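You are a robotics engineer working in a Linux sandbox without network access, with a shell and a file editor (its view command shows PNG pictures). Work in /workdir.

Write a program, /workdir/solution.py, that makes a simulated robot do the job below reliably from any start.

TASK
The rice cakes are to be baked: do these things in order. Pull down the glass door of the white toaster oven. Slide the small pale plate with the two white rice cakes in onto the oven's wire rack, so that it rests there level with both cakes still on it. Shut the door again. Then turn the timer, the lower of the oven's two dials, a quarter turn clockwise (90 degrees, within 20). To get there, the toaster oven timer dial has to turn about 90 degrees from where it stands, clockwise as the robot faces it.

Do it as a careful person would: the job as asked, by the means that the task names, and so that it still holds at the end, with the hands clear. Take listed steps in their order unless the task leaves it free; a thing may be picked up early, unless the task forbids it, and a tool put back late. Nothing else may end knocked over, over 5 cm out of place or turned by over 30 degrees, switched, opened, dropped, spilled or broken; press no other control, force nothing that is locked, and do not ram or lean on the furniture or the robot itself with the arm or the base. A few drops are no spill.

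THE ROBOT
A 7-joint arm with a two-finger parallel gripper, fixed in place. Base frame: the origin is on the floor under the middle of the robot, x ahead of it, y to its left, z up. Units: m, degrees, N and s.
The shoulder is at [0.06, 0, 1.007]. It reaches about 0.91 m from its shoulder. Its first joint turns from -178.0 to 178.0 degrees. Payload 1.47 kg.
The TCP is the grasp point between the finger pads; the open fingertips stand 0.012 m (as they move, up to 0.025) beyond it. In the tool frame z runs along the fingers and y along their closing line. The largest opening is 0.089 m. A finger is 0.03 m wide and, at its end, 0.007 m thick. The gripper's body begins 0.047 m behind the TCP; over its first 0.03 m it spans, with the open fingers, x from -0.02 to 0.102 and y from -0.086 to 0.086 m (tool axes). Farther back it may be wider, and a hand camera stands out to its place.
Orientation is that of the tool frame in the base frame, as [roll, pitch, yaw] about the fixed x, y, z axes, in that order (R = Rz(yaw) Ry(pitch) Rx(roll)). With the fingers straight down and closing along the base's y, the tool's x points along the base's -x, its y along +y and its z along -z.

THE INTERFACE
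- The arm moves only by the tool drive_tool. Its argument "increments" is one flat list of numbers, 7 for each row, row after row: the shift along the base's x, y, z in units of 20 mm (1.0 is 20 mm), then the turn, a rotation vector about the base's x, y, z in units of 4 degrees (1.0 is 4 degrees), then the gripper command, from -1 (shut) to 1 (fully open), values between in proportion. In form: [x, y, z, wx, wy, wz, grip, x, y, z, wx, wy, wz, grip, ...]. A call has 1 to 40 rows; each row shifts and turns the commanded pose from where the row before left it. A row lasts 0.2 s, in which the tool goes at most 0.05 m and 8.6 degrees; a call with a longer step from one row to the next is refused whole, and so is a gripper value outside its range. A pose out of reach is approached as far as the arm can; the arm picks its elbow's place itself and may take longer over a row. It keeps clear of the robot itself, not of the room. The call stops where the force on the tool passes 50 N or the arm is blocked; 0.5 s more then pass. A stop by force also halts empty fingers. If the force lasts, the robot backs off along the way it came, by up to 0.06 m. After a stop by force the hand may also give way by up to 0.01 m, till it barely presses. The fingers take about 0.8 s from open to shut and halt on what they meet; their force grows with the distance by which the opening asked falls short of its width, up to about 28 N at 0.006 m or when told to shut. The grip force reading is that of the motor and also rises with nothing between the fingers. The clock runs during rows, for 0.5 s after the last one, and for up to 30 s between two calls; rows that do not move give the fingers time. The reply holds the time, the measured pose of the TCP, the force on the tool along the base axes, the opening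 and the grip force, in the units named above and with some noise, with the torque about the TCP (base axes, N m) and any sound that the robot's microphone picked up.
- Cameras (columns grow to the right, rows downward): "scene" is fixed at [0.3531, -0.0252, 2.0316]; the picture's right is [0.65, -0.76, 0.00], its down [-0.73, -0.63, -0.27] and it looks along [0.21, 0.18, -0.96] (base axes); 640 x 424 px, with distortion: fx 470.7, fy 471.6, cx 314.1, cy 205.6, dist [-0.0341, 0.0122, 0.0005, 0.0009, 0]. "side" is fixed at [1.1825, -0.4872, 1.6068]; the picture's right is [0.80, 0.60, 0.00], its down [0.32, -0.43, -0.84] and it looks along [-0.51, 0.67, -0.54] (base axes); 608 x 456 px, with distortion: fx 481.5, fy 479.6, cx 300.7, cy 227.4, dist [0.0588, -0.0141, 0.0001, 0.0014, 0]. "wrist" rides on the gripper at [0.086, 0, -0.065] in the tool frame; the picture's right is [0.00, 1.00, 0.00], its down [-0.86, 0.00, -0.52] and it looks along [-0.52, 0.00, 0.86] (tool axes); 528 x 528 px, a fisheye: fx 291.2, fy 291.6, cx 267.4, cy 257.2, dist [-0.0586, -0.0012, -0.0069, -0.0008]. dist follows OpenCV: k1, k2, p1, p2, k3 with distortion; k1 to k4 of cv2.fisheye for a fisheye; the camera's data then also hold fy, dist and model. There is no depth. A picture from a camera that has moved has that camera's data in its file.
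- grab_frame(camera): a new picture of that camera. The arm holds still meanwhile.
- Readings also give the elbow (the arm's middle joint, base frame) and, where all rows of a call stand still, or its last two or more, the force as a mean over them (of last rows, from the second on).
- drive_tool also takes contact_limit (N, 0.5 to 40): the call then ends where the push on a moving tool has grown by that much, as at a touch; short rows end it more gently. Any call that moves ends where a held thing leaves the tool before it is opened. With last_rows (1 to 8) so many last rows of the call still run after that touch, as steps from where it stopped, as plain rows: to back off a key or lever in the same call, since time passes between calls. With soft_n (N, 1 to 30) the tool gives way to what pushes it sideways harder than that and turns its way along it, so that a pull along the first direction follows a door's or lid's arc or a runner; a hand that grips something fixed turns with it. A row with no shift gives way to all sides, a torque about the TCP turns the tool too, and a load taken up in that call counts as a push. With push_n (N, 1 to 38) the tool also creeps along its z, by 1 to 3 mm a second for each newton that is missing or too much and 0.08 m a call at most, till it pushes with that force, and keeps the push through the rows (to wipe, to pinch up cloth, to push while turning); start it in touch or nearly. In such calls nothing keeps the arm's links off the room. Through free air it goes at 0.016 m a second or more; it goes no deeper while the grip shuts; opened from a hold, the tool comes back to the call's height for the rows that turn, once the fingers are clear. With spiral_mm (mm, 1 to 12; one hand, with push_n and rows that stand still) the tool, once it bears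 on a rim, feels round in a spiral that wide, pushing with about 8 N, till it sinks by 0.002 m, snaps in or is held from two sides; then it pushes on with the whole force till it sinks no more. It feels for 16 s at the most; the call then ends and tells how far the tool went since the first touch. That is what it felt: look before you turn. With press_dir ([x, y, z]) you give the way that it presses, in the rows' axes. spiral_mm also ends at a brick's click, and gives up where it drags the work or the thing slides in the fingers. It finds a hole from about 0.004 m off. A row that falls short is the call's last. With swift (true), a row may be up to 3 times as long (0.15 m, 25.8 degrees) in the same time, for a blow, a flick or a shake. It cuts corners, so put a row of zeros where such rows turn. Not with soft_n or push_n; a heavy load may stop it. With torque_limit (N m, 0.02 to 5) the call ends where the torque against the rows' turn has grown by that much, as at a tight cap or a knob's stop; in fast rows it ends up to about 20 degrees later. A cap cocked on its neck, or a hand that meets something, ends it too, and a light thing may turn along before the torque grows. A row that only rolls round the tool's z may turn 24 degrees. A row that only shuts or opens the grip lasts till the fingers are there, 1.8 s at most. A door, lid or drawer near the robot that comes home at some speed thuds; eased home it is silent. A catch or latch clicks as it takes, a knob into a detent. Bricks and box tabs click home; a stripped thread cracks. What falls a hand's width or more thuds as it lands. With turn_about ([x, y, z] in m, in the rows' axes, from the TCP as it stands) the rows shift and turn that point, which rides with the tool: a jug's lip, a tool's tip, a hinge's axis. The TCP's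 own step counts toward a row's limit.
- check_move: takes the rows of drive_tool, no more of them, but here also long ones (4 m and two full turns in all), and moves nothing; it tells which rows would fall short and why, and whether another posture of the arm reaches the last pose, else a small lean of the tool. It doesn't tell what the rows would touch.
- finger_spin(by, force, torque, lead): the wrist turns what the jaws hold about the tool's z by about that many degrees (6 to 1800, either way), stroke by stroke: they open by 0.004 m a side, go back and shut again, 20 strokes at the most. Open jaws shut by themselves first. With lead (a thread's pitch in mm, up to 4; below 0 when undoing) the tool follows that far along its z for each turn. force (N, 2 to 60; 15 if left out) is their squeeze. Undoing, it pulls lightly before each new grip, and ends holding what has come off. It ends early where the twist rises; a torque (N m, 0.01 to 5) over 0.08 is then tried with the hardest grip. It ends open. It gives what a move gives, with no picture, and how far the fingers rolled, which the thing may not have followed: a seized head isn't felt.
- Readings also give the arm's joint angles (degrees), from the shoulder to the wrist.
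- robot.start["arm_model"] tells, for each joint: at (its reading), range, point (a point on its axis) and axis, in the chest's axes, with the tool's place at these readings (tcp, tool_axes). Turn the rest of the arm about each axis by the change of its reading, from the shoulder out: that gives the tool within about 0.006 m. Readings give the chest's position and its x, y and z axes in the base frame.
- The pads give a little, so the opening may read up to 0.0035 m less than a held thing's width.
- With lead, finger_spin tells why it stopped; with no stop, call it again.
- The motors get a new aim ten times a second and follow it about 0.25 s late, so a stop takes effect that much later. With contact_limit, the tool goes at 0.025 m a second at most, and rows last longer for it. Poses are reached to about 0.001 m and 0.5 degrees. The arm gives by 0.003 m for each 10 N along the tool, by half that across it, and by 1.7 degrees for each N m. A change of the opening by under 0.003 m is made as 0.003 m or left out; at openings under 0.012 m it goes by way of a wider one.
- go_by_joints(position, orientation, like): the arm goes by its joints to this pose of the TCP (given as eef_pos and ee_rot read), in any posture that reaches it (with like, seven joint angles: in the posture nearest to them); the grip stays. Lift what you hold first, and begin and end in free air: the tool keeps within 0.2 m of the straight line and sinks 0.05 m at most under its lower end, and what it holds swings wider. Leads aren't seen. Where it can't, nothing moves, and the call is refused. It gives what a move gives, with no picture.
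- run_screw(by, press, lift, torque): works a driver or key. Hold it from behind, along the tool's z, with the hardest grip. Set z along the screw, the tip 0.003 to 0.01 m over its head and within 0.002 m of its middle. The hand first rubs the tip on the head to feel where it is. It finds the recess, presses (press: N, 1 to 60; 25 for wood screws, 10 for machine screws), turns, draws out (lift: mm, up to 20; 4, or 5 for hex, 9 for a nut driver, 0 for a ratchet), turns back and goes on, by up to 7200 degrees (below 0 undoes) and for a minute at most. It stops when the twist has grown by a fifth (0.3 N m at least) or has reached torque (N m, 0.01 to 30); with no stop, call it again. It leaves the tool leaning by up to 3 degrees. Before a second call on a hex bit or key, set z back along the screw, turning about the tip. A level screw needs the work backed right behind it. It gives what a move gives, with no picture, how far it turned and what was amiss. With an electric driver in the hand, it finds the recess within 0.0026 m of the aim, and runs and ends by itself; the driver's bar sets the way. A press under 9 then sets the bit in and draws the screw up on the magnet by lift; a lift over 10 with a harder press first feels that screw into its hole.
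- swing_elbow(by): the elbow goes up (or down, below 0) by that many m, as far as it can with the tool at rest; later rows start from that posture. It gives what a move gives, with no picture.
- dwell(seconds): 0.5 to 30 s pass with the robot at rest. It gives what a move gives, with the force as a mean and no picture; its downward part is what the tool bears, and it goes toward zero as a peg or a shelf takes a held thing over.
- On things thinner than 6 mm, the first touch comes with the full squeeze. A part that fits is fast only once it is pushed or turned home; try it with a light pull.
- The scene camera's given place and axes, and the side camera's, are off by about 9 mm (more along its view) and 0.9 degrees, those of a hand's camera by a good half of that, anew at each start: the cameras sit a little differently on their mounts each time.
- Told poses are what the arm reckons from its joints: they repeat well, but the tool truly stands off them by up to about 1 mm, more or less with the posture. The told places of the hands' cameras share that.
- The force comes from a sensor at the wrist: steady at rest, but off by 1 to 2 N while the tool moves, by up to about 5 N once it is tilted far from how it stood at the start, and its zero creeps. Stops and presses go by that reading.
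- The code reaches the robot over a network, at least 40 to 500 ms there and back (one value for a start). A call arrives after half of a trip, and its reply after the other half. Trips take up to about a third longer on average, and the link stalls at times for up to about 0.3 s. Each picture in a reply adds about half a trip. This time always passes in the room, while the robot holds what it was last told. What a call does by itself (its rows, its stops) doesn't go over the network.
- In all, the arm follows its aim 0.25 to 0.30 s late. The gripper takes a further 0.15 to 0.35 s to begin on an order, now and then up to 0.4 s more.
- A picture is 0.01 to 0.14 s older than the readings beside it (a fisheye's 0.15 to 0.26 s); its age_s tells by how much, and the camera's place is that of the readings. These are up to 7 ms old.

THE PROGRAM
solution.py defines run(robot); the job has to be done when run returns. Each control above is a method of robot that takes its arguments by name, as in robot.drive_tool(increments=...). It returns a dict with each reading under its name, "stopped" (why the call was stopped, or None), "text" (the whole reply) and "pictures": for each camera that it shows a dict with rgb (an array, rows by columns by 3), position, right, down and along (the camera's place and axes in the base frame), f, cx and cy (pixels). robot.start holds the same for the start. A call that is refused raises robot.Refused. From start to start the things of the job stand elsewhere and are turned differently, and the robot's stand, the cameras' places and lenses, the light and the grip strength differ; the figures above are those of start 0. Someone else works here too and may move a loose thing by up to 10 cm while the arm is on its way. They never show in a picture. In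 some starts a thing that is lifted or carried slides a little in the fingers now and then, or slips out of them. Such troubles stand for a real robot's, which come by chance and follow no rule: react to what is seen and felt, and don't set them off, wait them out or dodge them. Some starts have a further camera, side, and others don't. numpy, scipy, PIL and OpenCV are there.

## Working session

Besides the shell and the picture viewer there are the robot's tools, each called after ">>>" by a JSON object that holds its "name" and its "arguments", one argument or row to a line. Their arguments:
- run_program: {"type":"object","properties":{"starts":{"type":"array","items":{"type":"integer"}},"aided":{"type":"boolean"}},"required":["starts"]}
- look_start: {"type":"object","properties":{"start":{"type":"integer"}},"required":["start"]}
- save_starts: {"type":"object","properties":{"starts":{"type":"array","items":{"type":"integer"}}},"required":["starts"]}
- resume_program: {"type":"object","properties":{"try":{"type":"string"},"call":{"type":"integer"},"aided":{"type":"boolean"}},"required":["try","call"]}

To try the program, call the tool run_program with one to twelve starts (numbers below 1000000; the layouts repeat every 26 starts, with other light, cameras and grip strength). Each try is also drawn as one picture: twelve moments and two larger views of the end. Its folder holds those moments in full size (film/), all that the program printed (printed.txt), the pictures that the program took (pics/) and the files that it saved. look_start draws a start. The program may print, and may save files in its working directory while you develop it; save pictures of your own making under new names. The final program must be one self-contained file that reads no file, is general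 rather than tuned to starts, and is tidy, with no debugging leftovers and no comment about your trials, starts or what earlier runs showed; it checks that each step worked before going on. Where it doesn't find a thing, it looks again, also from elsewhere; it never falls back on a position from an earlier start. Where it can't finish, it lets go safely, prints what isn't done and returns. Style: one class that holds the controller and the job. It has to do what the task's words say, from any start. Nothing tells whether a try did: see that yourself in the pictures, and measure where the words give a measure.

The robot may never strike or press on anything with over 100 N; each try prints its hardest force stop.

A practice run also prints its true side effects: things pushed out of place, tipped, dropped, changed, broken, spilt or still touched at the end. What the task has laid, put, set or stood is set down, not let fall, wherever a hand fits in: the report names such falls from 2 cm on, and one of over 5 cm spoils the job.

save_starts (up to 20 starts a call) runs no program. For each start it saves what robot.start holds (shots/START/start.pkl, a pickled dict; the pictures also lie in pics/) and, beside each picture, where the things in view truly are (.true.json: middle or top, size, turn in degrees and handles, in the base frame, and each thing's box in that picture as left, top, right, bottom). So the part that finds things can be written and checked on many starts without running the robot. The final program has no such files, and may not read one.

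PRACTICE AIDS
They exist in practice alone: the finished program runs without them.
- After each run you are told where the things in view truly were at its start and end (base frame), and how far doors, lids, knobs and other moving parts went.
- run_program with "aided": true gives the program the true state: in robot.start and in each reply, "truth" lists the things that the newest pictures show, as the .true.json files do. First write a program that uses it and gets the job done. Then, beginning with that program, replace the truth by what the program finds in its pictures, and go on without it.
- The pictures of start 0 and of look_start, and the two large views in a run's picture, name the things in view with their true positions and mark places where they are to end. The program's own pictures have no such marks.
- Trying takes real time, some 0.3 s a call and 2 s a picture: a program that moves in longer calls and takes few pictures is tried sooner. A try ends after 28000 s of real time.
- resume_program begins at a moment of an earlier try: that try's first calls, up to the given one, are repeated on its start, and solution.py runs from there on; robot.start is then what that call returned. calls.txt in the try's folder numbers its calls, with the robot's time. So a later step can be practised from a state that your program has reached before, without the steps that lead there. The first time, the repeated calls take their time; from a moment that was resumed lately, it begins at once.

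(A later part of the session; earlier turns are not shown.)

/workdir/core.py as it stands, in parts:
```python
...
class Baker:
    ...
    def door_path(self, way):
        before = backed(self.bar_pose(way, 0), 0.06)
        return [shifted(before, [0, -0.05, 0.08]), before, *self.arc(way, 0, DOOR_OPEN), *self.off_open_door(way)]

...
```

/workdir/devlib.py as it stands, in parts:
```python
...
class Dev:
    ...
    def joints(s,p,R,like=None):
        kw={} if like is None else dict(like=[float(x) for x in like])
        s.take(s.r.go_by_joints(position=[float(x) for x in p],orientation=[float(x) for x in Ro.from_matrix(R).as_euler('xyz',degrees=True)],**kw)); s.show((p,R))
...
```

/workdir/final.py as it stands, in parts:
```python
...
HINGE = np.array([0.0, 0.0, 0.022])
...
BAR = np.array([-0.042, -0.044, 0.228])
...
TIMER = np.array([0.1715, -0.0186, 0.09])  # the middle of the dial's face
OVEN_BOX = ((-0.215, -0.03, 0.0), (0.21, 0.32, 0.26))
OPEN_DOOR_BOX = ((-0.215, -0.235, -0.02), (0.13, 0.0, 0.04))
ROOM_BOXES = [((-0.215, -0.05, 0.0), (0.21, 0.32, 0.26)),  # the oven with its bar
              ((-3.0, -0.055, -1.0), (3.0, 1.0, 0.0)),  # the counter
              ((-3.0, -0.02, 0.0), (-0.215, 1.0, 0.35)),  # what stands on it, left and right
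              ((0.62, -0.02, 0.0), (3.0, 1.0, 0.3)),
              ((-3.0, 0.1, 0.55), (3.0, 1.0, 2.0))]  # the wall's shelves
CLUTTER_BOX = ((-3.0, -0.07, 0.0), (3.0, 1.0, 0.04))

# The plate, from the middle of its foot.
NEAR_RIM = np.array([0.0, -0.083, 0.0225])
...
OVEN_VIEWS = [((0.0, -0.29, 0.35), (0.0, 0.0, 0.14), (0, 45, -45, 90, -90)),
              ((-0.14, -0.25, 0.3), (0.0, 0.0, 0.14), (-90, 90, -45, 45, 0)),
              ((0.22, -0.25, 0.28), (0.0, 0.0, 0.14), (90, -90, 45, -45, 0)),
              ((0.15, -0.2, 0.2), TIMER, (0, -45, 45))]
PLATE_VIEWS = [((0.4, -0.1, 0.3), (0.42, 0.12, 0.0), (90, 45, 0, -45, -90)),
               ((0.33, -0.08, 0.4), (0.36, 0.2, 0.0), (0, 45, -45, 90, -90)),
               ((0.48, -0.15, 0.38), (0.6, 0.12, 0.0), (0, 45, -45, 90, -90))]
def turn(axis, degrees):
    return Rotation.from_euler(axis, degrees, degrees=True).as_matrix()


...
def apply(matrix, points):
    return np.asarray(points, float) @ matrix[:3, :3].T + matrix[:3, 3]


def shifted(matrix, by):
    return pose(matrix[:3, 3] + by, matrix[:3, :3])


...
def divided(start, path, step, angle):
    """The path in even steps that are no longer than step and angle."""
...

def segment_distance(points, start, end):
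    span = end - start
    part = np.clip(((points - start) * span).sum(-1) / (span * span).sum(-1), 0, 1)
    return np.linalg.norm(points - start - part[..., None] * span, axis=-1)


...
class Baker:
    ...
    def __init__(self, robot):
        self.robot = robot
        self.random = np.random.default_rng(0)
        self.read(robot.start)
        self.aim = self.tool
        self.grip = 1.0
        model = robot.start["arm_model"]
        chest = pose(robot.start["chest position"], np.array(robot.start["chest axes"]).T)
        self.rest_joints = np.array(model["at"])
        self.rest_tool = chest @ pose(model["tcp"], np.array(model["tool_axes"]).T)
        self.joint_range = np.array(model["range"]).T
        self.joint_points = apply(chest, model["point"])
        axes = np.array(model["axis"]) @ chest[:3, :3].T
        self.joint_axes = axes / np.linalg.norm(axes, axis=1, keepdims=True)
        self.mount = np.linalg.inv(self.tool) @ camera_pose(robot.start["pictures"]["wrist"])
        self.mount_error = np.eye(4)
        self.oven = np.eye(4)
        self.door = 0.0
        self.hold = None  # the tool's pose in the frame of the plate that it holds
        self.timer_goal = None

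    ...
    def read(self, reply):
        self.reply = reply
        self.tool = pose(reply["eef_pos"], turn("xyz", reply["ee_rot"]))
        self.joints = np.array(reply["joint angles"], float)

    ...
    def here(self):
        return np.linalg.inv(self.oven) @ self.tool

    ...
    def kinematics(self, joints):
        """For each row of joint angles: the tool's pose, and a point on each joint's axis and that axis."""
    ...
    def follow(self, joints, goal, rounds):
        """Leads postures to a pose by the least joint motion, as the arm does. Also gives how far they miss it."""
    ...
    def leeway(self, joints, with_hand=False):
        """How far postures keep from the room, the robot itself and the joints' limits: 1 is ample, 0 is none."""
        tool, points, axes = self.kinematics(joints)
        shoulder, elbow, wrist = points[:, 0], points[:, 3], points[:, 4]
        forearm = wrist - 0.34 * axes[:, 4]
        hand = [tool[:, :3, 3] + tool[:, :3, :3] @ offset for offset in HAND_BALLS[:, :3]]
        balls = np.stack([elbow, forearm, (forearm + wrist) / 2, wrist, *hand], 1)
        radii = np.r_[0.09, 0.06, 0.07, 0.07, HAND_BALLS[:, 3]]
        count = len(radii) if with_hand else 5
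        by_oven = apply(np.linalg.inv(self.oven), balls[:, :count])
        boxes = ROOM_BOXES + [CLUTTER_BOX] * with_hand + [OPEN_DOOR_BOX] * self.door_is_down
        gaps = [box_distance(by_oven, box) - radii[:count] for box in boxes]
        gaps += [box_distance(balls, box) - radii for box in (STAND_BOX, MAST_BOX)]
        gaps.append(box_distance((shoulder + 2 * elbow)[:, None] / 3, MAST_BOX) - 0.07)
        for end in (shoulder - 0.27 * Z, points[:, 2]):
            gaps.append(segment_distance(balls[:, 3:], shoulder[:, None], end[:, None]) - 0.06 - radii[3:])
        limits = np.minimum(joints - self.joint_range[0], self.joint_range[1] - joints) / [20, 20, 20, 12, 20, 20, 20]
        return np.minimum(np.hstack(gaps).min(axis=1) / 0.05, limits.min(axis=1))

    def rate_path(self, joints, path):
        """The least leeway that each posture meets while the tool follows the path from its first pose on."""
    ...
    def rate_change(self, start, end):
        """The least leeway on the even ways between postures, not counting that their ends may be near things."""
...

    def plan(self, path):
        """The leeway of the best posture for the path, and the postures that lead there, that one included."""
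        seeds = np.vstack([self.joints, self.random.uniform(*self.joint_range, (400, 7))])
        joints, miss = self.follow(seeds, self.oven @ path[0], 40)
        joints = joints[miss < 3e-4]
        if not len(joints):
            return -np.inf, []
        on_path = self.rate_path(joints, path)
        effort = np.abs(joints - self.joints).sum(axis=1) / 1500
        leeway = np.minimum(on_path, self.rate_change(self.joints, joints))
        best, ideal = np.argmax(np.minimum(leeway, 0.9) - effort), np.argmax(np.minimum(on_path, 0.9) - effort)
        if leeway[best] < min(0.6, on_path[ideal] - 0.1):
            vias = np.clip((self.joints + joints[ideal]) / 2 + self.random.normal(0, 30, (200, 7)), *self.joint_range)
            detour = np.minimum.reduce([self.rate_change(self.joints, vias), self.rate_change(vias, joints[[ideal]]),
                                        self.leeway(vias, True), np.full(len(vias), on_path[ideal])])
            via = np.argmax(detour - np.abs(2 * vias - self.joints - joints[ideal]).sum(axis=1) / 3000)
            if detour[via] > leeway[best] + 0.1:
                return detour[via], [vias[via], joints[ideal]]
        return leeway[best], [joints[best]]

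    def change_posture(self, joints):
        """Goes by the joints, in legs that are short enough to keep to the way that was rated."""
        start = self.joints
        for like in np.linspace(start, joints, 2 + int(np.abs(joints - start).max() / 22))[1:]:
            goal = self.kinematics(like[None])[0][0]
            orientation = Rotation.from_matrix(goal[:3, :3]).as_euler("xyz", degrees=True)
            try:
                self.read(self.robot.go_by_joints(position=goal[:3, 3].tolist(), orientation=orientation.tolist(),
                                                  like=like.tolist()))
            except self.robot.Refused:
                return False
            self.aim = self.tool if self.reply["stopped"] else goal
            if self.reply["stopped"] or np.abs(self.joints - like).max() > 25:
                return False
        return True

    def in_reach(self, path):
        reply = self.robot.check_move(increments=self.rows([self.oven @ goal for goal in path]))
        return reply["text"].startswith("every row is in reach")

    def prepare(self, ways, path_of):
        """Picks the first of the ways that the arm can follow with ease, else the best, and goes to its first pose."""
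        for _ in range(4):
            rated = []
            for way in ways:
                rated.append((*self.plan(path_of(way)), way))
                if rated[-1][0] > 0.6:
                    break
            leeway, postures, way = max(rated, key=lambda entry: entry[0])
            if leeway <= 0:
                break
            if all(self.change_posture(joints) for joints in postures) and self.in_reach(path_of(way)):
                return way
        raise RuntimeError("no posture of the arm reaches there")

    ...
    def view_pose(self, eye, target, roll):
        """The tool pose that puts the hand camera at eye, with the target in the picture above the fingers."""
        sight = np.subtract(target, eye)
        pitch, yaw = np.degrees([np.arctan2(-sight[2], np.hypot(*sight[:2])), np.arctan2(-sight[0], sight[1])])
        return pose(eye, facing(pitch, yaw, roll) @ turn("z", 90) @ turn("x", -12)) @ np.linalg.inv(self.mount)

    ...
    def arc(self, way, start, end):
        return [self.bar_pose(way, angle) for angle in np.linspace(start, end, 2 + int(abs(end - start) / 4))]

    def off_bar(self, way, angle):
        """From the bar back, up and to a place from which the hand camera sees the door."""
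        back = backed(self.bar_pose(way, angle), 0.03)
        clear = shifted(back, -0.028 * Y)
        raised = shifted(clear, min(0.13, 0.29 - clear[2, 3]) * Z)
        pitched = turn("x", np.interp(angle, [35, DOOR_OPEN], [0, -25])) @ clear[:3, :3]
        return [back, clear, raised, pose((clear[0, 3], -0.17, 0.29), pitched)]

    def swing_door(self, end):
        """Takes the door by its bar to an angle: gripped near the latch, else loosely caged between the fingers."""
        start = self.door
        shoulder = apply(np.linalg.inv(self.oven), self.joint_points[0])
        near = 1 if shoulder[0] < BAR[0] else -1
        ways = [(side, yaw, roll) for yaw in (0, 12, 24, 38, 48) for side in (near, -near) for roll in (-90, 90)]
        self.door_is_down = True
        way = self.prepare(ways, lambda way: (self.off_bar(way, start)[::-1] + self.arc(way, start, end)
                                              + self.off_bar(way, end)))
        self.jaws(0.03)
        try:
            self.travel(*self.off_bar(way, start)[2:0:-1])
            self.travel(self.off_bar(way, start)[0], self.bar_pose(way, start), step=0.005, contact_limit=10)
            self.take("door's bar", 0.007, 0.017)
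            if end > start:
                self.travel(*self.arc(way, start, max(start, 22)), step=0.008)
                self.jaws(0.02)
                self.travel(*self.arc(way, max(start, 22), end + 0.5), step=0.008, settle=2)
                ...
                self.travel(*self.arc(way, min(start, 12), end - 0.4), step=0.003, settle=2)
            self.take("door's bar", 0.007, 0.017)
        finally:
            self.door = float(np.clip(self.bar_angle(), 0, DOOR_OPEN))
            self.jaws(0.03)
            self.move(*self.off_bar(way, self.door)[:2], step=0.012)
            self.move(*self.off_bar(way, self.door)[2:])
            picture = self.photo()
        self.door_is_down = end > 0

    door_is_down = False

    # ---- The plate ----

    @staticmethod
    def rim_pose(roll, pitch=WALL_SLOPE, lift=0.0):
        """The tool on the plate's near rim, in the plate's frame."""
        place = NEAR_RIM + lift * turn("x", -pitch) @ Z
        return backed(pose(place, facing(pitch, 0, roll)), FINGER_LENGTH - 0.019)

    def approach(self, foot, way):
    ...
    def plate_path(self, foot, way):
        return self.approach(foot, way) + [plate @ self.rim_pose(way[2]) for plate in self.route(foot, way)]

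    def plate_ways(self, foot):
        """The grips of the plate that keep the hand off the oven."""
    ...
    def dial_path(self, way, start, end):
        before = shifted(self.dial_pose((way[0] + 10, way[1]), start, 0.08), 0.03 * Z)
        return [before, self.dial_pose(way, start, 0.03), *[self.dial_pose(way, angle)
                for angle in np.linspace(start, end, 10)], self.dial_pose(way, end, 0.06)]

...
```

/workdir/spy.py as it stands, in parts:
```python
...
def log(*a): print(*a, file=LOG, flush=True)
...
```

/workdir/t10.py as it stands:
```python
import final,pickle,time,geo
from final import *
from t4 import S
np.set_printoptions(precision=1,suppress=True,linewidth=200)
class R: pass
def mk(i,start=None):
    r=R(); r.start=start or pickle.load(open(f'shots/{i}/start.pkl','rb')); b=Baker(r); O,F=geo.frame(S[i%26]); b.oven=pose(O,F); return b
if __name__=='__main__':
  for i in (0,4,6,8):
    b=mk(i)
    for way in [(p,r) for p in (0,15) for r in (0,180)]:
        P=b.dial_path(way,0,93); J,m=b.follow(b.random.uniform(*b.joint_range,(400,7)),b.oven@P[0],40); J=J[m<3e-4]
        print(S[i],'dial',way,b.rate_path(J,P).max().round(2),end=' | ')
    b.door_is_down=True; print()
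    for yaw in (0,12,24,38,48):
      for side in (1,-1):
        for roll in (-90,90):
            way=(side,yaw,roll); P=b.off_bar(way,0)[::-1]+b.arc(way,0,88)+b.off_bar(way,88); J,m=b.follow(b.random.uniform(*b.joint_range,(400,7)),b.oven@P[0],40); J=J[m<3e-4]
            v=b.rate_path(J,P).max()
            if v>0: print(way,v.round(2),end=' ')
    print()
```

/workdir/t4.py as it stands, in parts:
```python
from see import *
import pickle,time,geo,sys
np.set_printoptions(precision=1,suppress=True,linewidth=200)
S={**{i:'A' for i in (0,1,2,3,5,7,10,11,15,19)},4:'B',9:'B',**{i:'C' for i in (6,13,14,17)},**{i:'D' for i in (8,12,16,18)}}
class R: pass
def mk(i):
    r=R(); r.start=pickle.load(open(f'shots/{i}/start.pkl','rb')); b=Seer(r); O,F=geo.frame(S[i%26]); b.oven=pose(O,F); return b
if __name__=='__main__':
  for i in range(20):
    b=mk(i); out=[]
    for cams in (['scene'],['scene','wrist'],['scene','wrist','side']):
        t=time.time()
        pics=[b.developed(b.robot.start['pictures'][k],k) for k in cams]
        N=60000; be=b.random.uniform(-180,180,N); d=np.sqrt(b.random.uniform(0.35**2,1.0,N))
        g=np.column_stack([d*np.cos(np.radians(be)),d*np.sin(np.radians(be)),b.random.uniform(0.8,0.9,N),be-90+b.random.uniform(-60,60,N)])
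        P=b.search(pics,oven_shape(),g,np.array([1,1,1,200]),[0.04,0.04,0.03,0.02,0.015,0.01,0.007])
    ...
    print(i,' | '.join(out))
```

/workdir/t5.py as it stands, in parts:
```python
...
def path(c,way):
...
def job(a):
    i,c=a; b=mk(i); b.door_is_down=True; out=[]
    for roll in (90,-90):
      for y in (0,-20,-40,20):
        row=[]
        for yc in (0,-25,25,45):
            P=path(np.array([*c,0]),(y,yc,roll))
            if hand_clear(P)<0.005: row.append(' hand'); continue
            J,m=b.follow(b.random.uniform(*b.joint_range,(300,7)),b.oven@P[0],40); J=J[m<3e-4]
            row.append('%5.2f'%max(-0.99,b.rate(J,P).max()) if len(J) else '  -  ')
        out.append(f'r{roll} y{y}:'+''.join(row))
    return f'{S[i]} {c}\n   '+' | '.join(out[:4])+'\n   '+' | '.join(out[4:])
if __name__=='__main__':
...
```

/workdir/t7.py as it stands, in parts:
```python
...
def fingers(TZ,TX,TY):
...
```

View /workdir/pics/m1.png

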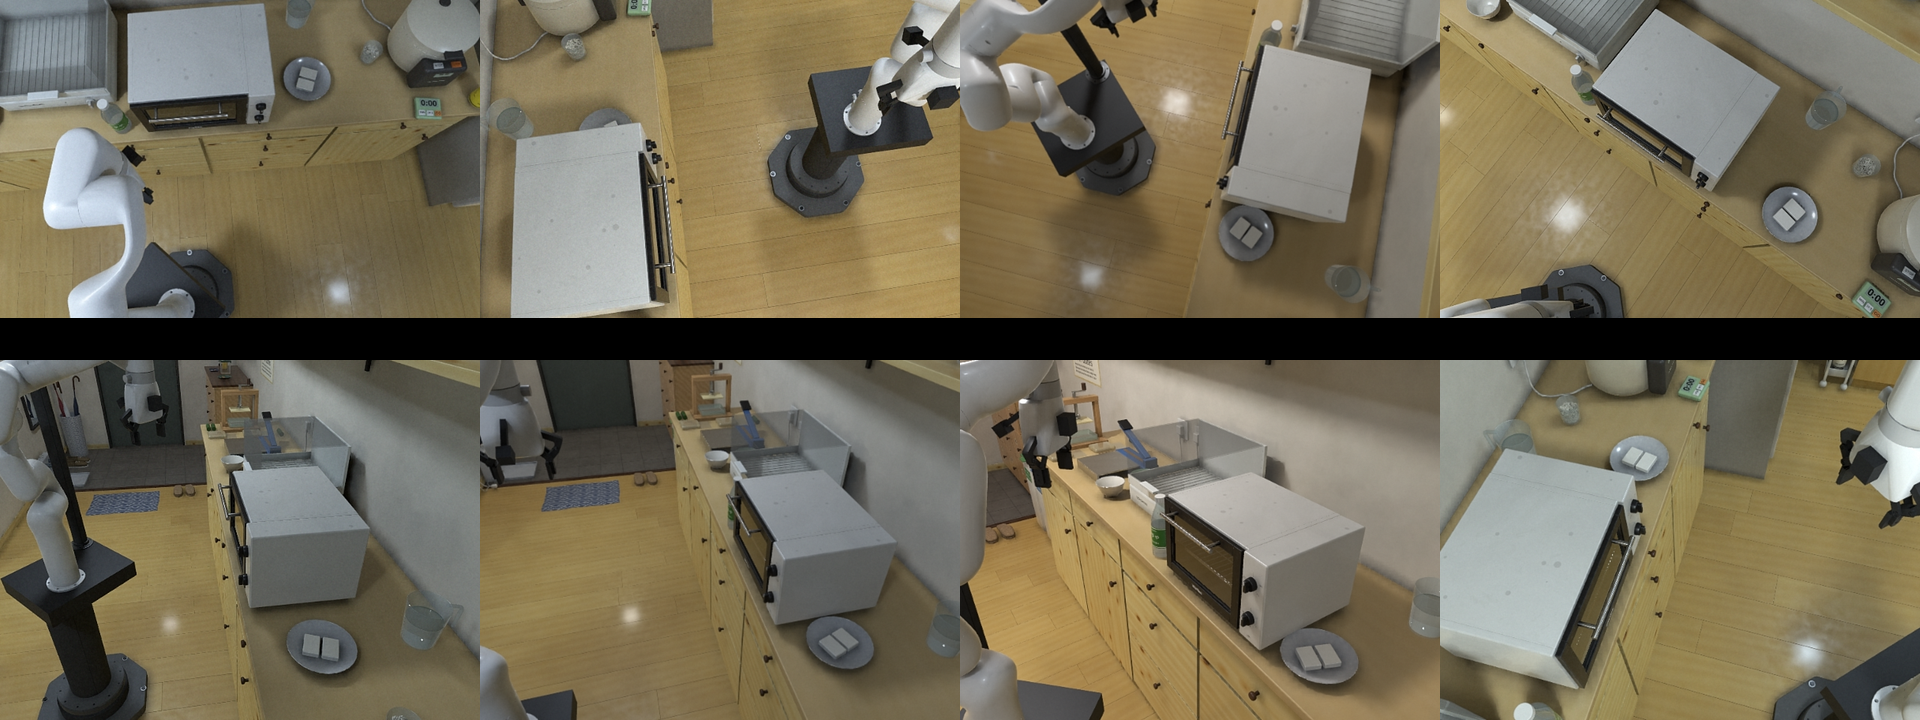

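```bash
cd /workdir && python - <<'E'
s=open('final.py').read()
s=s.replace('''        limits = np.minimum(joints - self.joint_range[0], self.joint_range[1] - joints) / [20, 20, 20, 12, 20, 20, 20]
        return np.minimum(np.hstack(gaps).min(axis=1) / 0.05, limits.min(axis=1))
''','''        motor = shoulder + 0.06 * axes[:, 1]
        gaps.append(np.linalg.norm(balls[:, 2:] - motor[:, None], axis=2) - 0.08 - radii[2:])
        limits = np.minimum(joints - self.joint_range[0], self.joint_range[1] - joints) / [20, 20, 20, 12, 20, 20, 20]
        shunned = [np.abs(joints - posture).max(axis=1) / 30 for posture in self.dead_ends]
        return np.minimum.reduce([np.hstack(gaps).min(axis=1) / 0.05, limits.min(axis=1), *shunned])
''')
s=s.replace('''        self.door = 0.0
''','''        self.dead_ends = []  # postures that the arm refused, or could not go on from
        self.door = 0.0
        self.door_is_down = False
''')
s=s.replace('''
    door_is_down = False
''','')
s=s.replace('''            except self.robot.Refused:
                return False
''','''            except self.robot.Refused:
                self.dead_ends.append(like)
                return False
''')
s=s.replace('''        return reply["text"].startswith("every row is in reach")
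''','''        if not reply["text"].startswith("every row is in reach"):
            self.dead_ends.append(self.joints)
            return False
        return True
''')
s=s.replace('''        for _ in range(4):
            rated = []''','''        self.dead_ends = []
        for _ in range(6):
            rated = []''')
open('final.py','w').write(s)
E
cat > t13.py <<'E'
from t10 import *
import sys
from multiprocessing import Pool
class Sim(Baker):
    def change_posture(s,j):
        s.travelled+=np.abs(j-s.joints).max(); s.joints=j; s.tool=s.aim=s.kinematics(j[None])[0][0]; s.high=max(s.high,s.here[2,3]); return True
    def in_reach(s,path): return True
    def plan(s,path):
        r=super().plan(path); s.last.append(r); return r
    def do(s,name,ways,path_of):
        s.travelled=0; s.last=[]; s.high=0; t=time.time()
        try: w=s.prepare(ways,path_of)
        except RuntimeError: s.out.append(f'{name}:FAIL'); return
        r=max(s.last,key=lambda e:e[0]); P=path_of(w); q=s.joints[None]
        for g in divided(P[0],P[1:],0.025,8): q=s.follow(q,s.oven@g,3)[0]
        s.joints=q[0]; s.tool=s.aim=s.kinematics(q)[0][0]
        s.out.append(f'{name}{str(w).replace(" ","")}:{r[0]:.2f}/{s.travelled:.0f}'+'*'*(len(r[1])-1)+(f'[{time.time()-t:.0f}s]' if time.time()-t>5 else ''))
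def job(a):
    i,c,seed=a; b=mk(i); b.__class__=Sim; b.out=[]; b.random=np.random.default_rng(seed); foot=np.array([*c,0])
    for e,t,r in OVEN_VIEWS: b.do('v',r,lambda roll:[b.view_pose(e,t,roll)])
    b.door_is_down=True
    b.do('open',b.door_ways(),lambda w:b.door_path(w,0,88)); b.door=88
    e,t,r=PLATE_VIEWS[0]; b.do('v',r,lambda roll:[b.view_pose(e,t,roll)])
    b.do('plate',b.plate_ways(foot),lambda w:b.plate_path(foot,w)+[shifted(b.plate_path(foot,w)[-1],(0,-0.14,0.09))])
    b.do('shut',b.door_ways(),lambda w:b.door_path(w,88,0)); b.door_is_down=False
    b.do('dial',[(p,r) for p in (0,15) for r in (0,180)],lambda w:b.dial_path(w,0,93))
    return f'{S[i]} {c} '+' '.join(b.out)
if __name__=='__main__':
    with Pool(2) as p:
        for r in p.imap(job,[(i,c,k) for i in (0,4,6,8) for k,c in enumerate(((0.29,0.14),(0.3,0.05),(0.42,0.14)))]): print(r,flush=True)
E
python - <<'E'
s=open('/workdir/final.py').read()
s=s.replace('''    def swing_door(self, end):
        """Takes the door by its bar to an angle: gripped near the latch, else loosely caged between the fingers."""
        start = self.door
        shoulder = apply(np.linalg.inv(self.oven), self.joint_points[0])
        near = 1 if shoulder[0] < BAR[0] else -1
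        ways = [(side, yaw, roll) for yaw in (0, 12, 24, 38, 48) for side in (near, -near) for roll in (-90, 90)]
        self.door_is_down = True
        way = self.prepare(ways, lambda way: (self.off_bar(way, start)[::-1] + self.arc(way, start, end)
                                              + self.off_bar(way, end)))
''','''    def door_path(self, way, start, end):
        return self.off_bar(way, start)[::-1] + self.arc(way, start, end) + self.off_bar(way, end)

    def door_ways(self):
        shoulder = apply(np.linalg.inv(self.oven), self.joint_points[0])
        far = 1 if shoulder[0] < BAR[0] else -1
        return [(side, yaw, roll) for yaw in (24, 12, 38, 48, 0) for side in (far, -far) for roll in (-90, 90)]

    def swing_door(self, end):
        """Takes the door by its bar to an angle: gripped near the latch, else loosely caged between the fingers."""
        start = self.door
        self.door_is_down = True
        way = self.prepare(self.door_ways(), lambda way: self.door_path(way, start, end))
''')
open('/workdir/final.py','w').write(s)
E
OMP_NUM_THREADS=1 OPENBLAS_NUM_THREADS=1 python t13.py
```

```text
A (0.29, 0.14) v0:1.00/87 v-90:0.96/48 v90:0.97/115 v0:1.00/119 open(1,24,-90):1.00/242* v90:0.90/105 plate(0,0,90):0.82/36 shut(1,24,-90):0.99/155 dial(0,0):1.00/47
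A (0.3, 0.05) v0:1.00/85 v-90:0.99/49 v90:1.00/116 v0:1.00/119 open(1,24,-90):0.91/240* v90:0.82/129 plate(0,0,90):0.96/56 shut(1,24,-90):0.86/187 dial(0,0):0.82/45
A (0.42, 0.14) v0:1.00/86 v-90:1.00/45 v90:1.00/112 v0:1.00/119 open(1,24,-90):1.00/242* v90:0.89/111 plate(-15,0,90):0.88/24 shut(1,24,-90):0.95/153 dial(0,0):1.00/45
B (0.29, 0.14) v0:1.00/97 v-90:1.00/95 v90:0.91/73 v0:1.00/90 open(-1,24,-90):1.00/160 v90:1.00/186 plate(20,0,-90):0.77/219*[7s] shut(-1,24,-90):1.00/113 dial(0,0):0.90/147
B (0.3, 0.05) v0:1.00/97 v-90:1.00/95 v90:0.95/73 v0:1.00/100 open(-1,24,-90):1.00/174 v90:1.00/191 plate(0,0,-90):1.00/272*[9s] shut(-1,24,-90):1.00/91 dial(0,0):0.97/118*
B (0.42, 0.14) v0:1.00/97 v-90:1.00/95 v90:0.90/73 v0:1.00/91 open(-1,24,-90):1.00/164 v90:1.00/186 plate(0,0,90):1.00/262* shut(-1,24,-90):1.00/160 dial(0,0):0.90/148
C (0.29, 0.14) v0:0.80/239 v-90:0.79/151 v90:0.89/121 v-45:0.99/130 open(1,48,90):0.29/133[7s] v90:1.00/181 plate(10,25,90):0.80/218* shut(-1,48,-90):0.61/241* dial(0,0):0.62/251*
C (0.3, 0.05) v0:0.79/226 v-90:0.79/141 v90:0.89/118 v-45:0.99/130 open(1,48,90):0.28/131[7s] v90:0.96/156 plate(0,0,90):0.71/37 shut(-1,48,-90):0.51/216* dial(0,0):0.64/254*
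C (0.42, 0.14) v0:0.80/222 v-90:0.79/139 v90:0.89/115 v-45:0.98/129 open(1,48,90):0.29/132[7s] v90:0.89/156 plate(0,45,90):0.68/102 shut(1,48,-90):0.64/239 dial(0,0):0.70/141*
D (0.29, 0.14) v0:1.00/161 v-90:1.00/53 v90:1.00/105 v0:1.00/150 open(1,24,-90):0.76/88 v90:0.94/89 plate(0,0,90):0.99/150 shut(1,24,-90):1.00/133 dial(0,0):0.63/185
D (0.3, 0.05) v0:1.00/165 v-90:1.00/40 v90:1.00/112 v0:1.00/142 open(1,24,-90):0.80/86 v90:0.87/99 plate(0,0,90):1.00/122 shut(1,24,-90):1.00/123 dial(0,0):0.70/175
D (0.42, 0.14) v0:1.00/160 v-90:1.00/58 v90:1.00/101 v0:1.00/147 open(1,24,-90):0.79/87 v90:0.89/96 plate(-15,0,90):1.00/153 shut(1,24,-90):0.77/142 dial(0,0):0.64/73
```

```bash
cd /workdir && python - <<'E'
s=open('final.py').read()
a=s.index('OVEN_BOX = (('); b=s.index('# The plate, from')
s=s[:a]+'''OVEN_BOX = ((-0.215, -0.03, 0.0), (0.21, 0.32, 0.26))
ROOM_BOXES = [OVEN_BOX,
              ((-3.0, -0.055, -1.0), (3.0, 1.0, 0.0)),  # the counter and its knobs
              ((-3.0, -0.02, 0.0), (-0.215, 1.0, 0.35)),  # what stands on it, left and right
              ((0.62, -0.02, 0.0), (3.0, 1.0, 0.3)),
              ((-3.0, 0.1, 0.55), (3.0, 1.0, 2.0))]  # the wall's shelves
CLUTTER_BOX = ((-3.0, -0.03, 0.0), (3.0, 1.0, 0.04))  # low things, the plate among them

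'''+s[b:]
s=s.replace('''def segment_distance(''','''def door_box(angle):
    corners = HINGE + np.array([(-0.215, 0.012, 0), (0, 0.012, 0.23), (0.13, -0.05, 0.23)]) @ turn("x", angle).T
    return corners.min(axis=0), corners.max(axis=0)


def segment_distance(''')
s=s.replace('''ROOM_BOXES + [CLUTTER_BOX] * with_hand + [OPEN_DOOR_BOX] * self.door_is_down''','''ROOM_BOXES + [door_box(self.door), CLUTTER_BOX if with_hand else door_box(self.door_goal)]''')
s=s.replace('''        self.door = 0.0
        self.door_is_down = False
''','''        self.door = self.door_goal = 0.0
''')
s=s.replace('''        start = self.door
        self.door_is_down = True
''','''        start, self.door_goal = self.door, end
''').replace('''        self.door_is_down = end > 0
''','')
a=s.index('    def plan(self'); b=s.index('    def change_posture')
s=s[:a]+'''    def plan(self, path):
        """The leeway of the best posture for the path, and the postures that lead there, that one included."""
        seeds = np.vstack([self.joints, self.random.uniform(*self.joint_range, (400, 7))])
        ends, miss = self.follow(seeds, self.oven @ path[0], 40)
        ends = ends[miss < 3e-4]
        on_path = self.rate_path(ends, path) if len(ends) else np.zeros(1)
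        if on_path.max() <= 0.05:
            return 0.0, []
        good = np.flatnonzero(on_path > 0.6 * on_path.max())
        plans = []
        for detour in (False, True):
            pick = self.random.choice(good, 1000) if detour else good
            stops = [ends[pick]]
            if detour:
                aside = self.random.normal(size=(len(pick), 7)) * self.random.uniform(10, 70, (len(pick), 1))
                stops.insert(0, np.clip((self.joints + ends[pick]) / 2 + aside, *self.joint_range))
            legs = list(zip([self.joints] + stops, stops))
            leeway = np.minimum.reduce([on_path[pick], *[self.rate_change(*leg) for leg in legs],
                                        *[self.leeway(via, True) for via in stops[:-1]]])
            merit = np.minimum(leeway, 0.9) - sum(np.linalg.norm(end - start, axis=1) for start, end in legs) / 1000
            best = np.argmax(merit)
            plans.append((merit[best], leeway[best], [stop[best] for stop in stops]))
            if leeway[best] > 0.8 * on_path.max():
                break
        return max(plans, key=lambda entry: entry[0])[1:]

'''+s[b:]
open('final.py','w').write(s)
t=open('t13.py').read().replace("    b.door_is_down=True\n","    b.door_goal=88\n").replace("b.do('shut'","b.door_goal=0; b.do('shut'").replace("b.door_is_down=False","b.door=0")
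open('t13.py','w').write(t)
E
export OMP_NUM_THREADS=1 OPENBLAS_NUM_THREADS=1; python t13.py
```

```text
A (0.29, 0.14) v0:1.00/87 v-90:1.00/46 v90:1.00/113 v0:1.00/119 open(1,24,-90):1.00/242 v90:1.00/102 plate(0,0,90):1.00/54* shut(1,24,-90):0.97/127* dial(0,0):1.00/48
A (0.3, 0.05) v0:1.00/85 v-90:1.00/40 v90:1.00/107 v0:1.00/119 open(1,24,-90):0.91/240 v90:0.95/103 plate(0,0,90):0.88/82 shut(1,24,-90):0.92/189 dial(0,0):0.93/45
A (0.42, 0.14) v0:1.00/86 v-90:1.00/45 v90:1.00/111 v0:1.00/119 open(1,24,-90):1.00/242 v90:1.00/104 plate(-15,0,90):1.00/40 shut(1,24,-90):0.94/125* dial(0,0):1.00/48
B (0.29, 0.14) v0:1.00/97 v-90:1.00/95 v90:0.91/73 v0:1.00/85 open(-1,24,-90):0.90/136 v90:1.00/141 plate(0,0,90):0.92/171* shut(-1,24,-90):0.90/121 dial(0,0):0.92/125*
B (0.3, 0.05) v0:1.00/97 v-90:1.00/95 v90:0.95/73 v0:1.00/88 open(-1,24,-90):0.92/138 v90:1.00/144 plate(0,0,90):1.00/191* shut(-1,24,-90):0.87/116 dial(0,0):1.00/122*
B (0.42, 0.14) v0:1.00/98 v-90:1.00/95 v90:0.90/73 v0:1.00/85 open(-1,24,-90):0.94/138 v90:1.00/139 plate(0,0,90):1.00/166 shut(-1,24,-90):0.88/120 dial(0,0):0.94/128*
C (0.29, 0.14) v0:0.80/239 v-90:0.79/143 v90:0.89/133 v-45:1.00/115 open(-1,38,-90):0.65/249* v90:1.00/104* plate(0,45,90):0.64/299* shut(-1,38,-90):0.67/212* dial(0,0):0.69/290*
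C (0.3, 0.05) v0:0.79/226 v-90:0.79/132 v90:0.89/129 v-45:1.00/120 open(-1,38,-90):0.66/248* v90:0.94/107* plate(0,45,90):0.67/237* shut(-1,48,-90):0.74/219* dial(0,0):0.64/235*
C (0.42, 0.14) v0:0.80/222 v-90:0.79/129 v90:0.89/128 v-45:1.00/121 open(-1,38,-90):0.66/285* v90:1.00/137* plate(0,0,90):0.71/336* shut(-1,48,-90):0.70/196* dial(15,0):0.64/158
D (0.29, 0.14) v0:1.00/161 v-90:1.00/36 v90:1.00/114 v0:1.00/143 open(1,24,-90):0.86/169 v90:0.93/125 plate(0,0,90):0.91/29 shut(1,24,-90):0.97/122* dial(0,0):0.93/182
D (0.3, 0.05) v0:1.00/165 v-90:1.00/35 v90:1.00/113 v0:1.00/131 open(1,24,-90):0.80/84* v90:0.91/92 plate(0,0,90):0.96/142 shut(1,24,-90):0.79/102 dial(0,0):1.00/158
D (0.42, 0.14) v0:1.00/160 v-90:1.00/47 v90:1.00/110 v0:1.00/134 open(1,24,-90):0.90/172 v90:0.94/125 plate(-15,0,90):0.99/29 shut(1,24,-90):0.77/206 dial(0,0):1.00/82*
```

```bash
cd /workdir && cat final.py spy.py > solution.py && cat > lg.sh <<'E'
#!/bin/bash
# brief view of a log
sed -E 's/ T=\[[^]]*\]//; s/ q=\[[^]]*\]//' "$1/log.txt" | grep -v "go_by.*dev=[0-9] " | grep -v "^   plan" | cut -c1-${2:-150}
E
chmod +x lg.sh
```

```text
(no output)
```

>>> {"name": "run_program", "arguments": {
  "starts": [1,2,3,4,8,13],
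  "aided": true
}}

```text
start 1: the program ran to its end; ended at 203 s after 133 calls; force stops 0; side effects: none; picture: runs/016_start1/film.png
truly, at the start (base frame, m): toaster oven door middle [0.564, 0.336, 0.988], turned to -0.0 degrees (shut 0.0, open 88.0); small plate middle [0.969, 0.119, 0.862], turned -78.0 degrees; toaster oven timer dial middle [0.703, 0.178, 0.94], turned to 0.0 degrees (shut 0.0, open 270.0)
truly, at the end (base frame, m): toaster oven door middle [0.564, 0.336, 0.988], turned to -0.0 degrees (shut 0.0, open 88.0); small plate middle [0.647, 0.418, 0.975], turned -66.0 degrees; toaster oven timer dial middle [0.703, 0.178, 0.94], turned to 92.6 degrees (shut 0.0, open 270.0); toaster oven temperature dial middle [0.703, 0.178, 1.035], turned to 0.0 degrees (shut 0.0, open 270.0); hard rice cake middle [0.655, 0.4, 0.975], turned -66.0 degrees; hard rice cake middle [0.637, 0.441, 0.975], turned -66.0 degrees; seasoning drawer middle [0.849, 0.256, 0.718], slid to 0.0 (shut 0.0, open 0.328)
truly, parts that move: toaster oven door turns from 0 (shut) to 88 (open) degrees: -0 at the start, -0 to 88 on the way, -0 at the end; toaster oven timer dial turns from 0 (shut) to 270 (open) degrees: 0 at the start, 0 to 92.9 on the way, 92.6 at the end; toaster oven temperature dial turns from 0 (shut) to 270 (open) degrees: 0 at the start, 0 to 0 on the way, 0 at the end; seasoning drawer slides from 0 (shut) to 328 (open) mm: 0 at the start, 0 to 0 on the way, 0 at the end; kitchen timer minute key slides from 0 (shut) to 2 (open) mm: -0 at the start, -0 to -0 on the way, -0 at the end; rice cooker stop button slides from 0 (shut) to 2 (open) mm: -0 at the start, -0 to -0 on the way, -0 at the end; kitchen timer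 seconds key slides from 0 (shut) to 2 (open) mm: -0 at the start, -0 to -0 on the way, -0 at the end; lunch box drawer slides from 0 (shut) to 328 (open) mm: 0 at the start, 0 to 0 on the way, 0 at the end
The rice cakes are in the oven, the door is shut and the timer is set.

start 2: the program ran to its end; ended at 201 s after 128 calls; force stops 0; side effects: none; picture: runs/016_start2/film.png
truly, at the start (base frame, m): toaster oven door middle [0.564, 0.336, 0.988], turned to -0.0 degrees (shut 0.0, open 88.0); small plate middle [0.899, 0.144, 0.862], turned -152.0 degrees; toaster oven timer dial middle [0.703, 0.178, 0.94], turned to 0.0 degrees (shut 0.0, open 270.0)
truly, at the end (base frame, m): toaster oven door middle [0.564, 0.336, 0.988], turned to -0.0 degrees (shut 0.0, open 88.0); small plate middle [0.644, 0.423, 0.975], turned -153.0 degrees; toaster oven timer dial middle [0.703, 0.178, 0.94], turned to 92.8 degrees (shut 0.0, open 270.0); toaster oven temperature dial middle [0.703, 0.178, 1.035], turned to 0.0 degrees (shut 0.0, open 270.0); hard rice cake middle [0.627, 0.414, 0.975], turned -153.0 degrees; hard rice cake middle [0.668, 0.435, 0.975], turned -153.0 degrees; seasoning drawer middle [0.849, 0.256, 0.718], slid to 0.0 (shut 0.0, open 0.328)
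truly, parts that move: toaster oven door turns from 0 (shut) to 88 (open) degrees: -0 at the start, -0 to 88 on the way, -0 at the end; toaster oven timer dial turns from 0 (shut) to 270 (open) degrees: 0 at the start, 0 to 93.1 on the way, 92.8 at the end; toaster oven temperature dial turns from 0 (shut) to 270 (open) degrees: 0 at the start, 0 to 0 on the way, 0 at the end; seasoning drawer slides from 0 (shut) to 328 (open) mm: 0 at the start, 0 to 0 on the way, 0 at the end; kitchen timer minute key slides from 0 (shut) to 2 (open) mm: -0 at the start, -0 to -0 on the way, -0 at the end; snack drawer slides from 0 (shut) to 328 (open) mm: 0 at the start, 0 to 0 on the way, 0 at the end; dish dryer timer turns from 0 (shut) to 180 (open) degrees: 0 at the start, 0 to 0 on the way, 0 at the end; cloth drawer slides from 0 (shut) to 328 (open) mm: 0 at the start, 0 to 0 on the way, 0 at the end
The rice cakes are in the oven, the door is shut and the timer is set.

start 3: the program ran to its end; ended at 206 s after 151 calls; force stops 0; side effects: mochi tipped; mochi on the floor; mochi on the floor; mochi was pushed out of place; mochi was pushed out of place; mochi plate was dropped, not set down; picture: runs/016_start3/film.png
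truly, at the start (base frame, m): toaster oven door middle [0.564, 0.336, 0.988], turned to -0.0 degrees (shut 0.0, open 88.0); small plate middle [0.858, 0.16, 0.862], turned -157.0 degrees; toaster oven timer dial middle [0.703, 0.178, 0.94], turned to 0.0 degrees (shut 0.0, open 270.0); bottle cap middle [0.403, 0.545, 1.045], turned -45.0 degrees
truly, at the end (base frame, m): toaster oven door middle [0.482, 0.254, 0.876], turned to 88.0 degrees (shut 0.0, open 88.0); small plate middle [0.969, -0.768, 0.012], turned 61.0 degrees; toaster oven rack top [0.667, 0.445, 0.962], turned -45.0 degrees; toaster oven timer dial middle [0.703, 0.178, 0.94], turned to 0.0 degrees (shut 0.0, open 270.0); toaster oven temperature dial middle [0.703, 0.178, 1.035], turned to 0.0 degrees (shut 0.0, open 270.0)
truly, parts that move: toaster oven door turns from 0 (shut) to 88 (open) degrees: -0 at the start, -0 to 88 on the way, 88 at the end; toaster oven timer dial turns from 0 (shut) to 270 (open) degrees: 0 at the start, 0 to 0 on the way, 0 at the end; toaster oven temperature dial turns from 0 (shut) to 270 (open) degrees: 0 at the start, 0 to 0 on the way, 0 at the end; seasoning drawer slides from 0 (shut) to 328 (open) mm: 0 at the start, 0 to 0 on the way, -0 at the end; kitchen timer minute key slides from 0 (shut) to 2 (open) mm: -0 at the start, -0 to -0 on the way, -0 at the end; snack drawer slides from 0 (shut) to 328 (open) mm: 0 at the start, 0 to 0 on the way, 0 at the end
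Could not put the plate on the rack: the plate has left the fingers.
Could not put the plate on the rack: the plate has left the fingers.
Could not put the plate on the rack: the plate has left the fingers.
Not done: put the plate on the rack, shut the door, turn the timer.

start 4: the program ran to its end; ended at 176 s after 144 calls; force stops 0; side effects: none; picture: runs/016_start4/film.png
truly, at the start (base frame, m): toaster oven door middle [0.388, -0.687, 0.988], turned to -0.0 degrees (shut 0.0, open 88.0); small plate middle [0.051, -0.827, 0.862], turned -71.0 degrees; toaster oven timer dial middle [0.178, -0.673, 0.94], turned to 0.0 degrees (shut 0.0, open 270.0)
truly, at the end (base frame, m): toaster oven door middle [0.388, -0.571, 0.876], turned to 88.0 degrees (shut 0.0, open 88.0); small plate middle [0.39, -0.588, 0.895], turned -73.0 degrees; toaster oven timer dial middle [0.178, -0.673, 0.94], turned to 0.0 degrees (shut 0.0, open 270.0); toaster oven temperature dial middle [0.178, -0.673, 1.035], turned to 0.0 degrees (shut 0.0, open 270.0); kitchen timer minute key middle [-0.4, -0.673, 0.87], slid to -0.0 (shut 0.0, open 0.002); rice cooker stop button middle [-0.42, -0.79, 0.987], slid to -0.0 (shut 0.0, open 0.002); kitchen timer seconds key middle [-0.427, -0.669, 0.87], slid to -0.0 (shut 0.0, open 0.002); kitchen timer middle [-0.43, -0.69, 0.859], turned 172.0 degrees; kitchen timer start key middle [-0.455, -0.665, 0.87], slid to -0.0 (shut 0.0, open 0.002); rice cooker start button middle [-0.48, -0.79, 0.987], slid to -0.0 (shut 0.0, open 0.002)
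truly, parts that move: toaster oven door turns from 0 (shut) to 88 (open) degrees: -0 at the start, -0 to 88 on the way, 88 at the end; toaster oven timer dial turns from 0 (shut) to 270 (open) degrees: 0 at the start, 0 to 0 on the way, 0 at the end; toaster oven temperature dial turns from 0 (shut) to 270 (open) degrees: 0 at the start, 0 to 0 on the way, 0 at the end; seasoning drawer slides from 0 (shut) to 328 (open) mm: 0 at the start, 0 to 0 on the way, 0 at the end; cloth drawer slides from 0 (shut) to 328 (open) mm: 0 at the start, 0 to 0 on the way, 0 at the end; kitchen timer minute key slides from 0 (shut) to 2 (open) mm: -0 at the start, -0 to -0 on the way, -0 at the end; rice cooker stop button slides from 0 (shut) to 2 (open) mm: -0 at the start, -0 to -0 on the way, -0 at the end; snack drawer slides from 0 (shut) to 328 (open) mm: 0 at the start, 0 to 0 on the way, 0 at the end
Could not put the plate on the rack: the plate has left the fingers.
Could not put the plate on the rack: the plate is not in sight.
Could not put the plate on the rack: the plate is not in sight.
Not done: put the plate on the rack, shut the door, turn the timer.

start 8: the program ran to its end; ended at 260 s after 145 calls; force stops 0; side effects: none; picture: runs/016_start8/film.png
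truly, at the start (base frame, m): toaster oven door middle [0.548, -0.494, 0.988], turned to -0.0 degrees (shut 0.0, open 88.0); small plate middle [0.264, -0.895, 0.862], turned -57.0 degrees; toaster oven timer dial middle [0.39, -0.632, 0.94], turned to 0.0 degrees (shut 0.0, open 270.0)
truly, at the end (base frame, m): toaster oven door middle [0.548, -0.494, 0.988], turned to -0.0 degrees (shut 0.0, open 88.0); small plate middle [0.637, -0.578, 0.975], turned -55.0 degrees; toaster oven timer dial middle [0.39, -0.632, 0.94], turned to 92.4 degrees (shut 0.0, open 270.0); toaster oven temperature dial middle [0.39, -0.632, 1.035], turned to 0.0 degrees (shut 0.0, open 270.0); hard rice cake middle [0.623, -0.557, 0.975], turned -55.0 degrees; hard rice cake middle [0.651, -0.596, 0.975], turned -54.0 degrees; seasoning drawer middle [0.467, -0.778, 0.718], slid to 0.0 (shut 0.0, open 0.328)
truly, parts that move: toaster oven door turns from 0 (shut) to 88 (open) degrees: -0 at the start, -0 to 88 on the way, -0 at the end; toaster oven timer dial turns from 0 (shut) to 270 (open) degrees: 0 at the start, 0 to 92.8 on the way, 92.4 at the end; toaster oven temperature dial turns from 0 (shut) to 270 (open) degrees: 0 at the start, 0 to 0 on the way, 0 at the end; seasoning drawer slides from 0 (shut) to 328 (open) mm: 0 at the start, 0 to 0 on the way, 0 at the end; dish dryer timer turns from 0 (shut) to 180 (open) degrees: 0 at the start, 0 to 0 on the way, 0 at the end; cloth drawer slides from 0 (shut) to 328 (open) mm: 0 at the start, 0 to 0 on the way, 0 at the end; kitchen timer minute key slides from 0 (shut) to 2 (open) mm: -0 at the start, -0 to -0 on the way, -0 at the end; kitchen timer seconds key slides from 0 (shut) to 2 (open) mm: -0 at the start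, -0 to -0 on the way, -0 at the end
The rice cakes are in the oven, the door is shut and the timer is set.

start 13: the program ran to its end; ended at 324 s after 184 calls; force stops 0; side effects: none; picture: runs/016_start13/film.png
truly, at the start (base frame, m): toaster oven door middle [0.352, 0.478, 0.988], turned to -0.0 degrees (shut 0.0, open 88.0); small plate middle [0.751, 0.263, 0.862], turned 112.0 degrees; toaster oven timer dial middle [0.491, 0.319, 0.94], turned to 0.0 degrees (shut 0.0, open 270.0); toaster oven temperature dial middle [0.491, 0.319, 1.035], turned to 0.0 degrees (shut 0.0, open 270.0)
truly, at the end (base frame, m): toaster oven door middle [0.352, 0.478, 0.988], turned to -0.0 degrees (shut 0.0, open 88.0); small plate middle [0.434, 0.57, 0.975], turned 116.0 degrees; toaster oven timer dial middle [0.491, 0.319, 0.94], turned to 92.6 degrees (shut 0.0, open 270.0); toaster oven temperature dial middle [0.491, 0.319, 1.035], turned to 0.0 degrees (shut 0.0, open 270.0); hard rice cake middle [0.446, 0.548, 0.975], turned 116.0 degrees; hard rice cake middle [0.426, 0.589, 0.975], turned 116.0 degrees; seasoning drawer middle [0.637, 0.397, 0.718], slid to 0.0 (shut 0.0, open 0.328)
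truly, parts that move: toaster oven door turns from 0 (shut) to 88 (open) degrees: -0 at the start, -0 to 88 on the way, -0 at the end; toaster oven timer dial turns from 0 (shut) to 270 (open) degrees: 0 at the start, 0 to 93 on the way, 92.6 at the end; toaster oven temperature dial turns from 0 (shut) to 270 (open) degrees: 0 at the start, 0 to 0 on the way, 0 at the end; dish dryer timer turns from 0 (shut) to 180 (open) degrees: 0 at the start, 0 to 0 on the way, 0 at the end; cloth drawer slides from 0 (shut) to 328 (open) mm: 0 at the start, 0 to 0 on the way, 0 at the end; seasoning drawer slides from 0 (shut) to 328 (open) mm: 0 at the start, 0 to 0 on the way, 0 at the end; kitchen timer minute key slides from 0 (shut) to 2 (open) mm: -0 at the start, -0 to -0 on the way, -0 at the end; rice cooker stop button slides from 0 (shut) to 2 (open) mm: -0 at the start, -0 to -0 on the way, -0 at the end
The rice cakes are in the oven, the door is shut and the timer is set.
```

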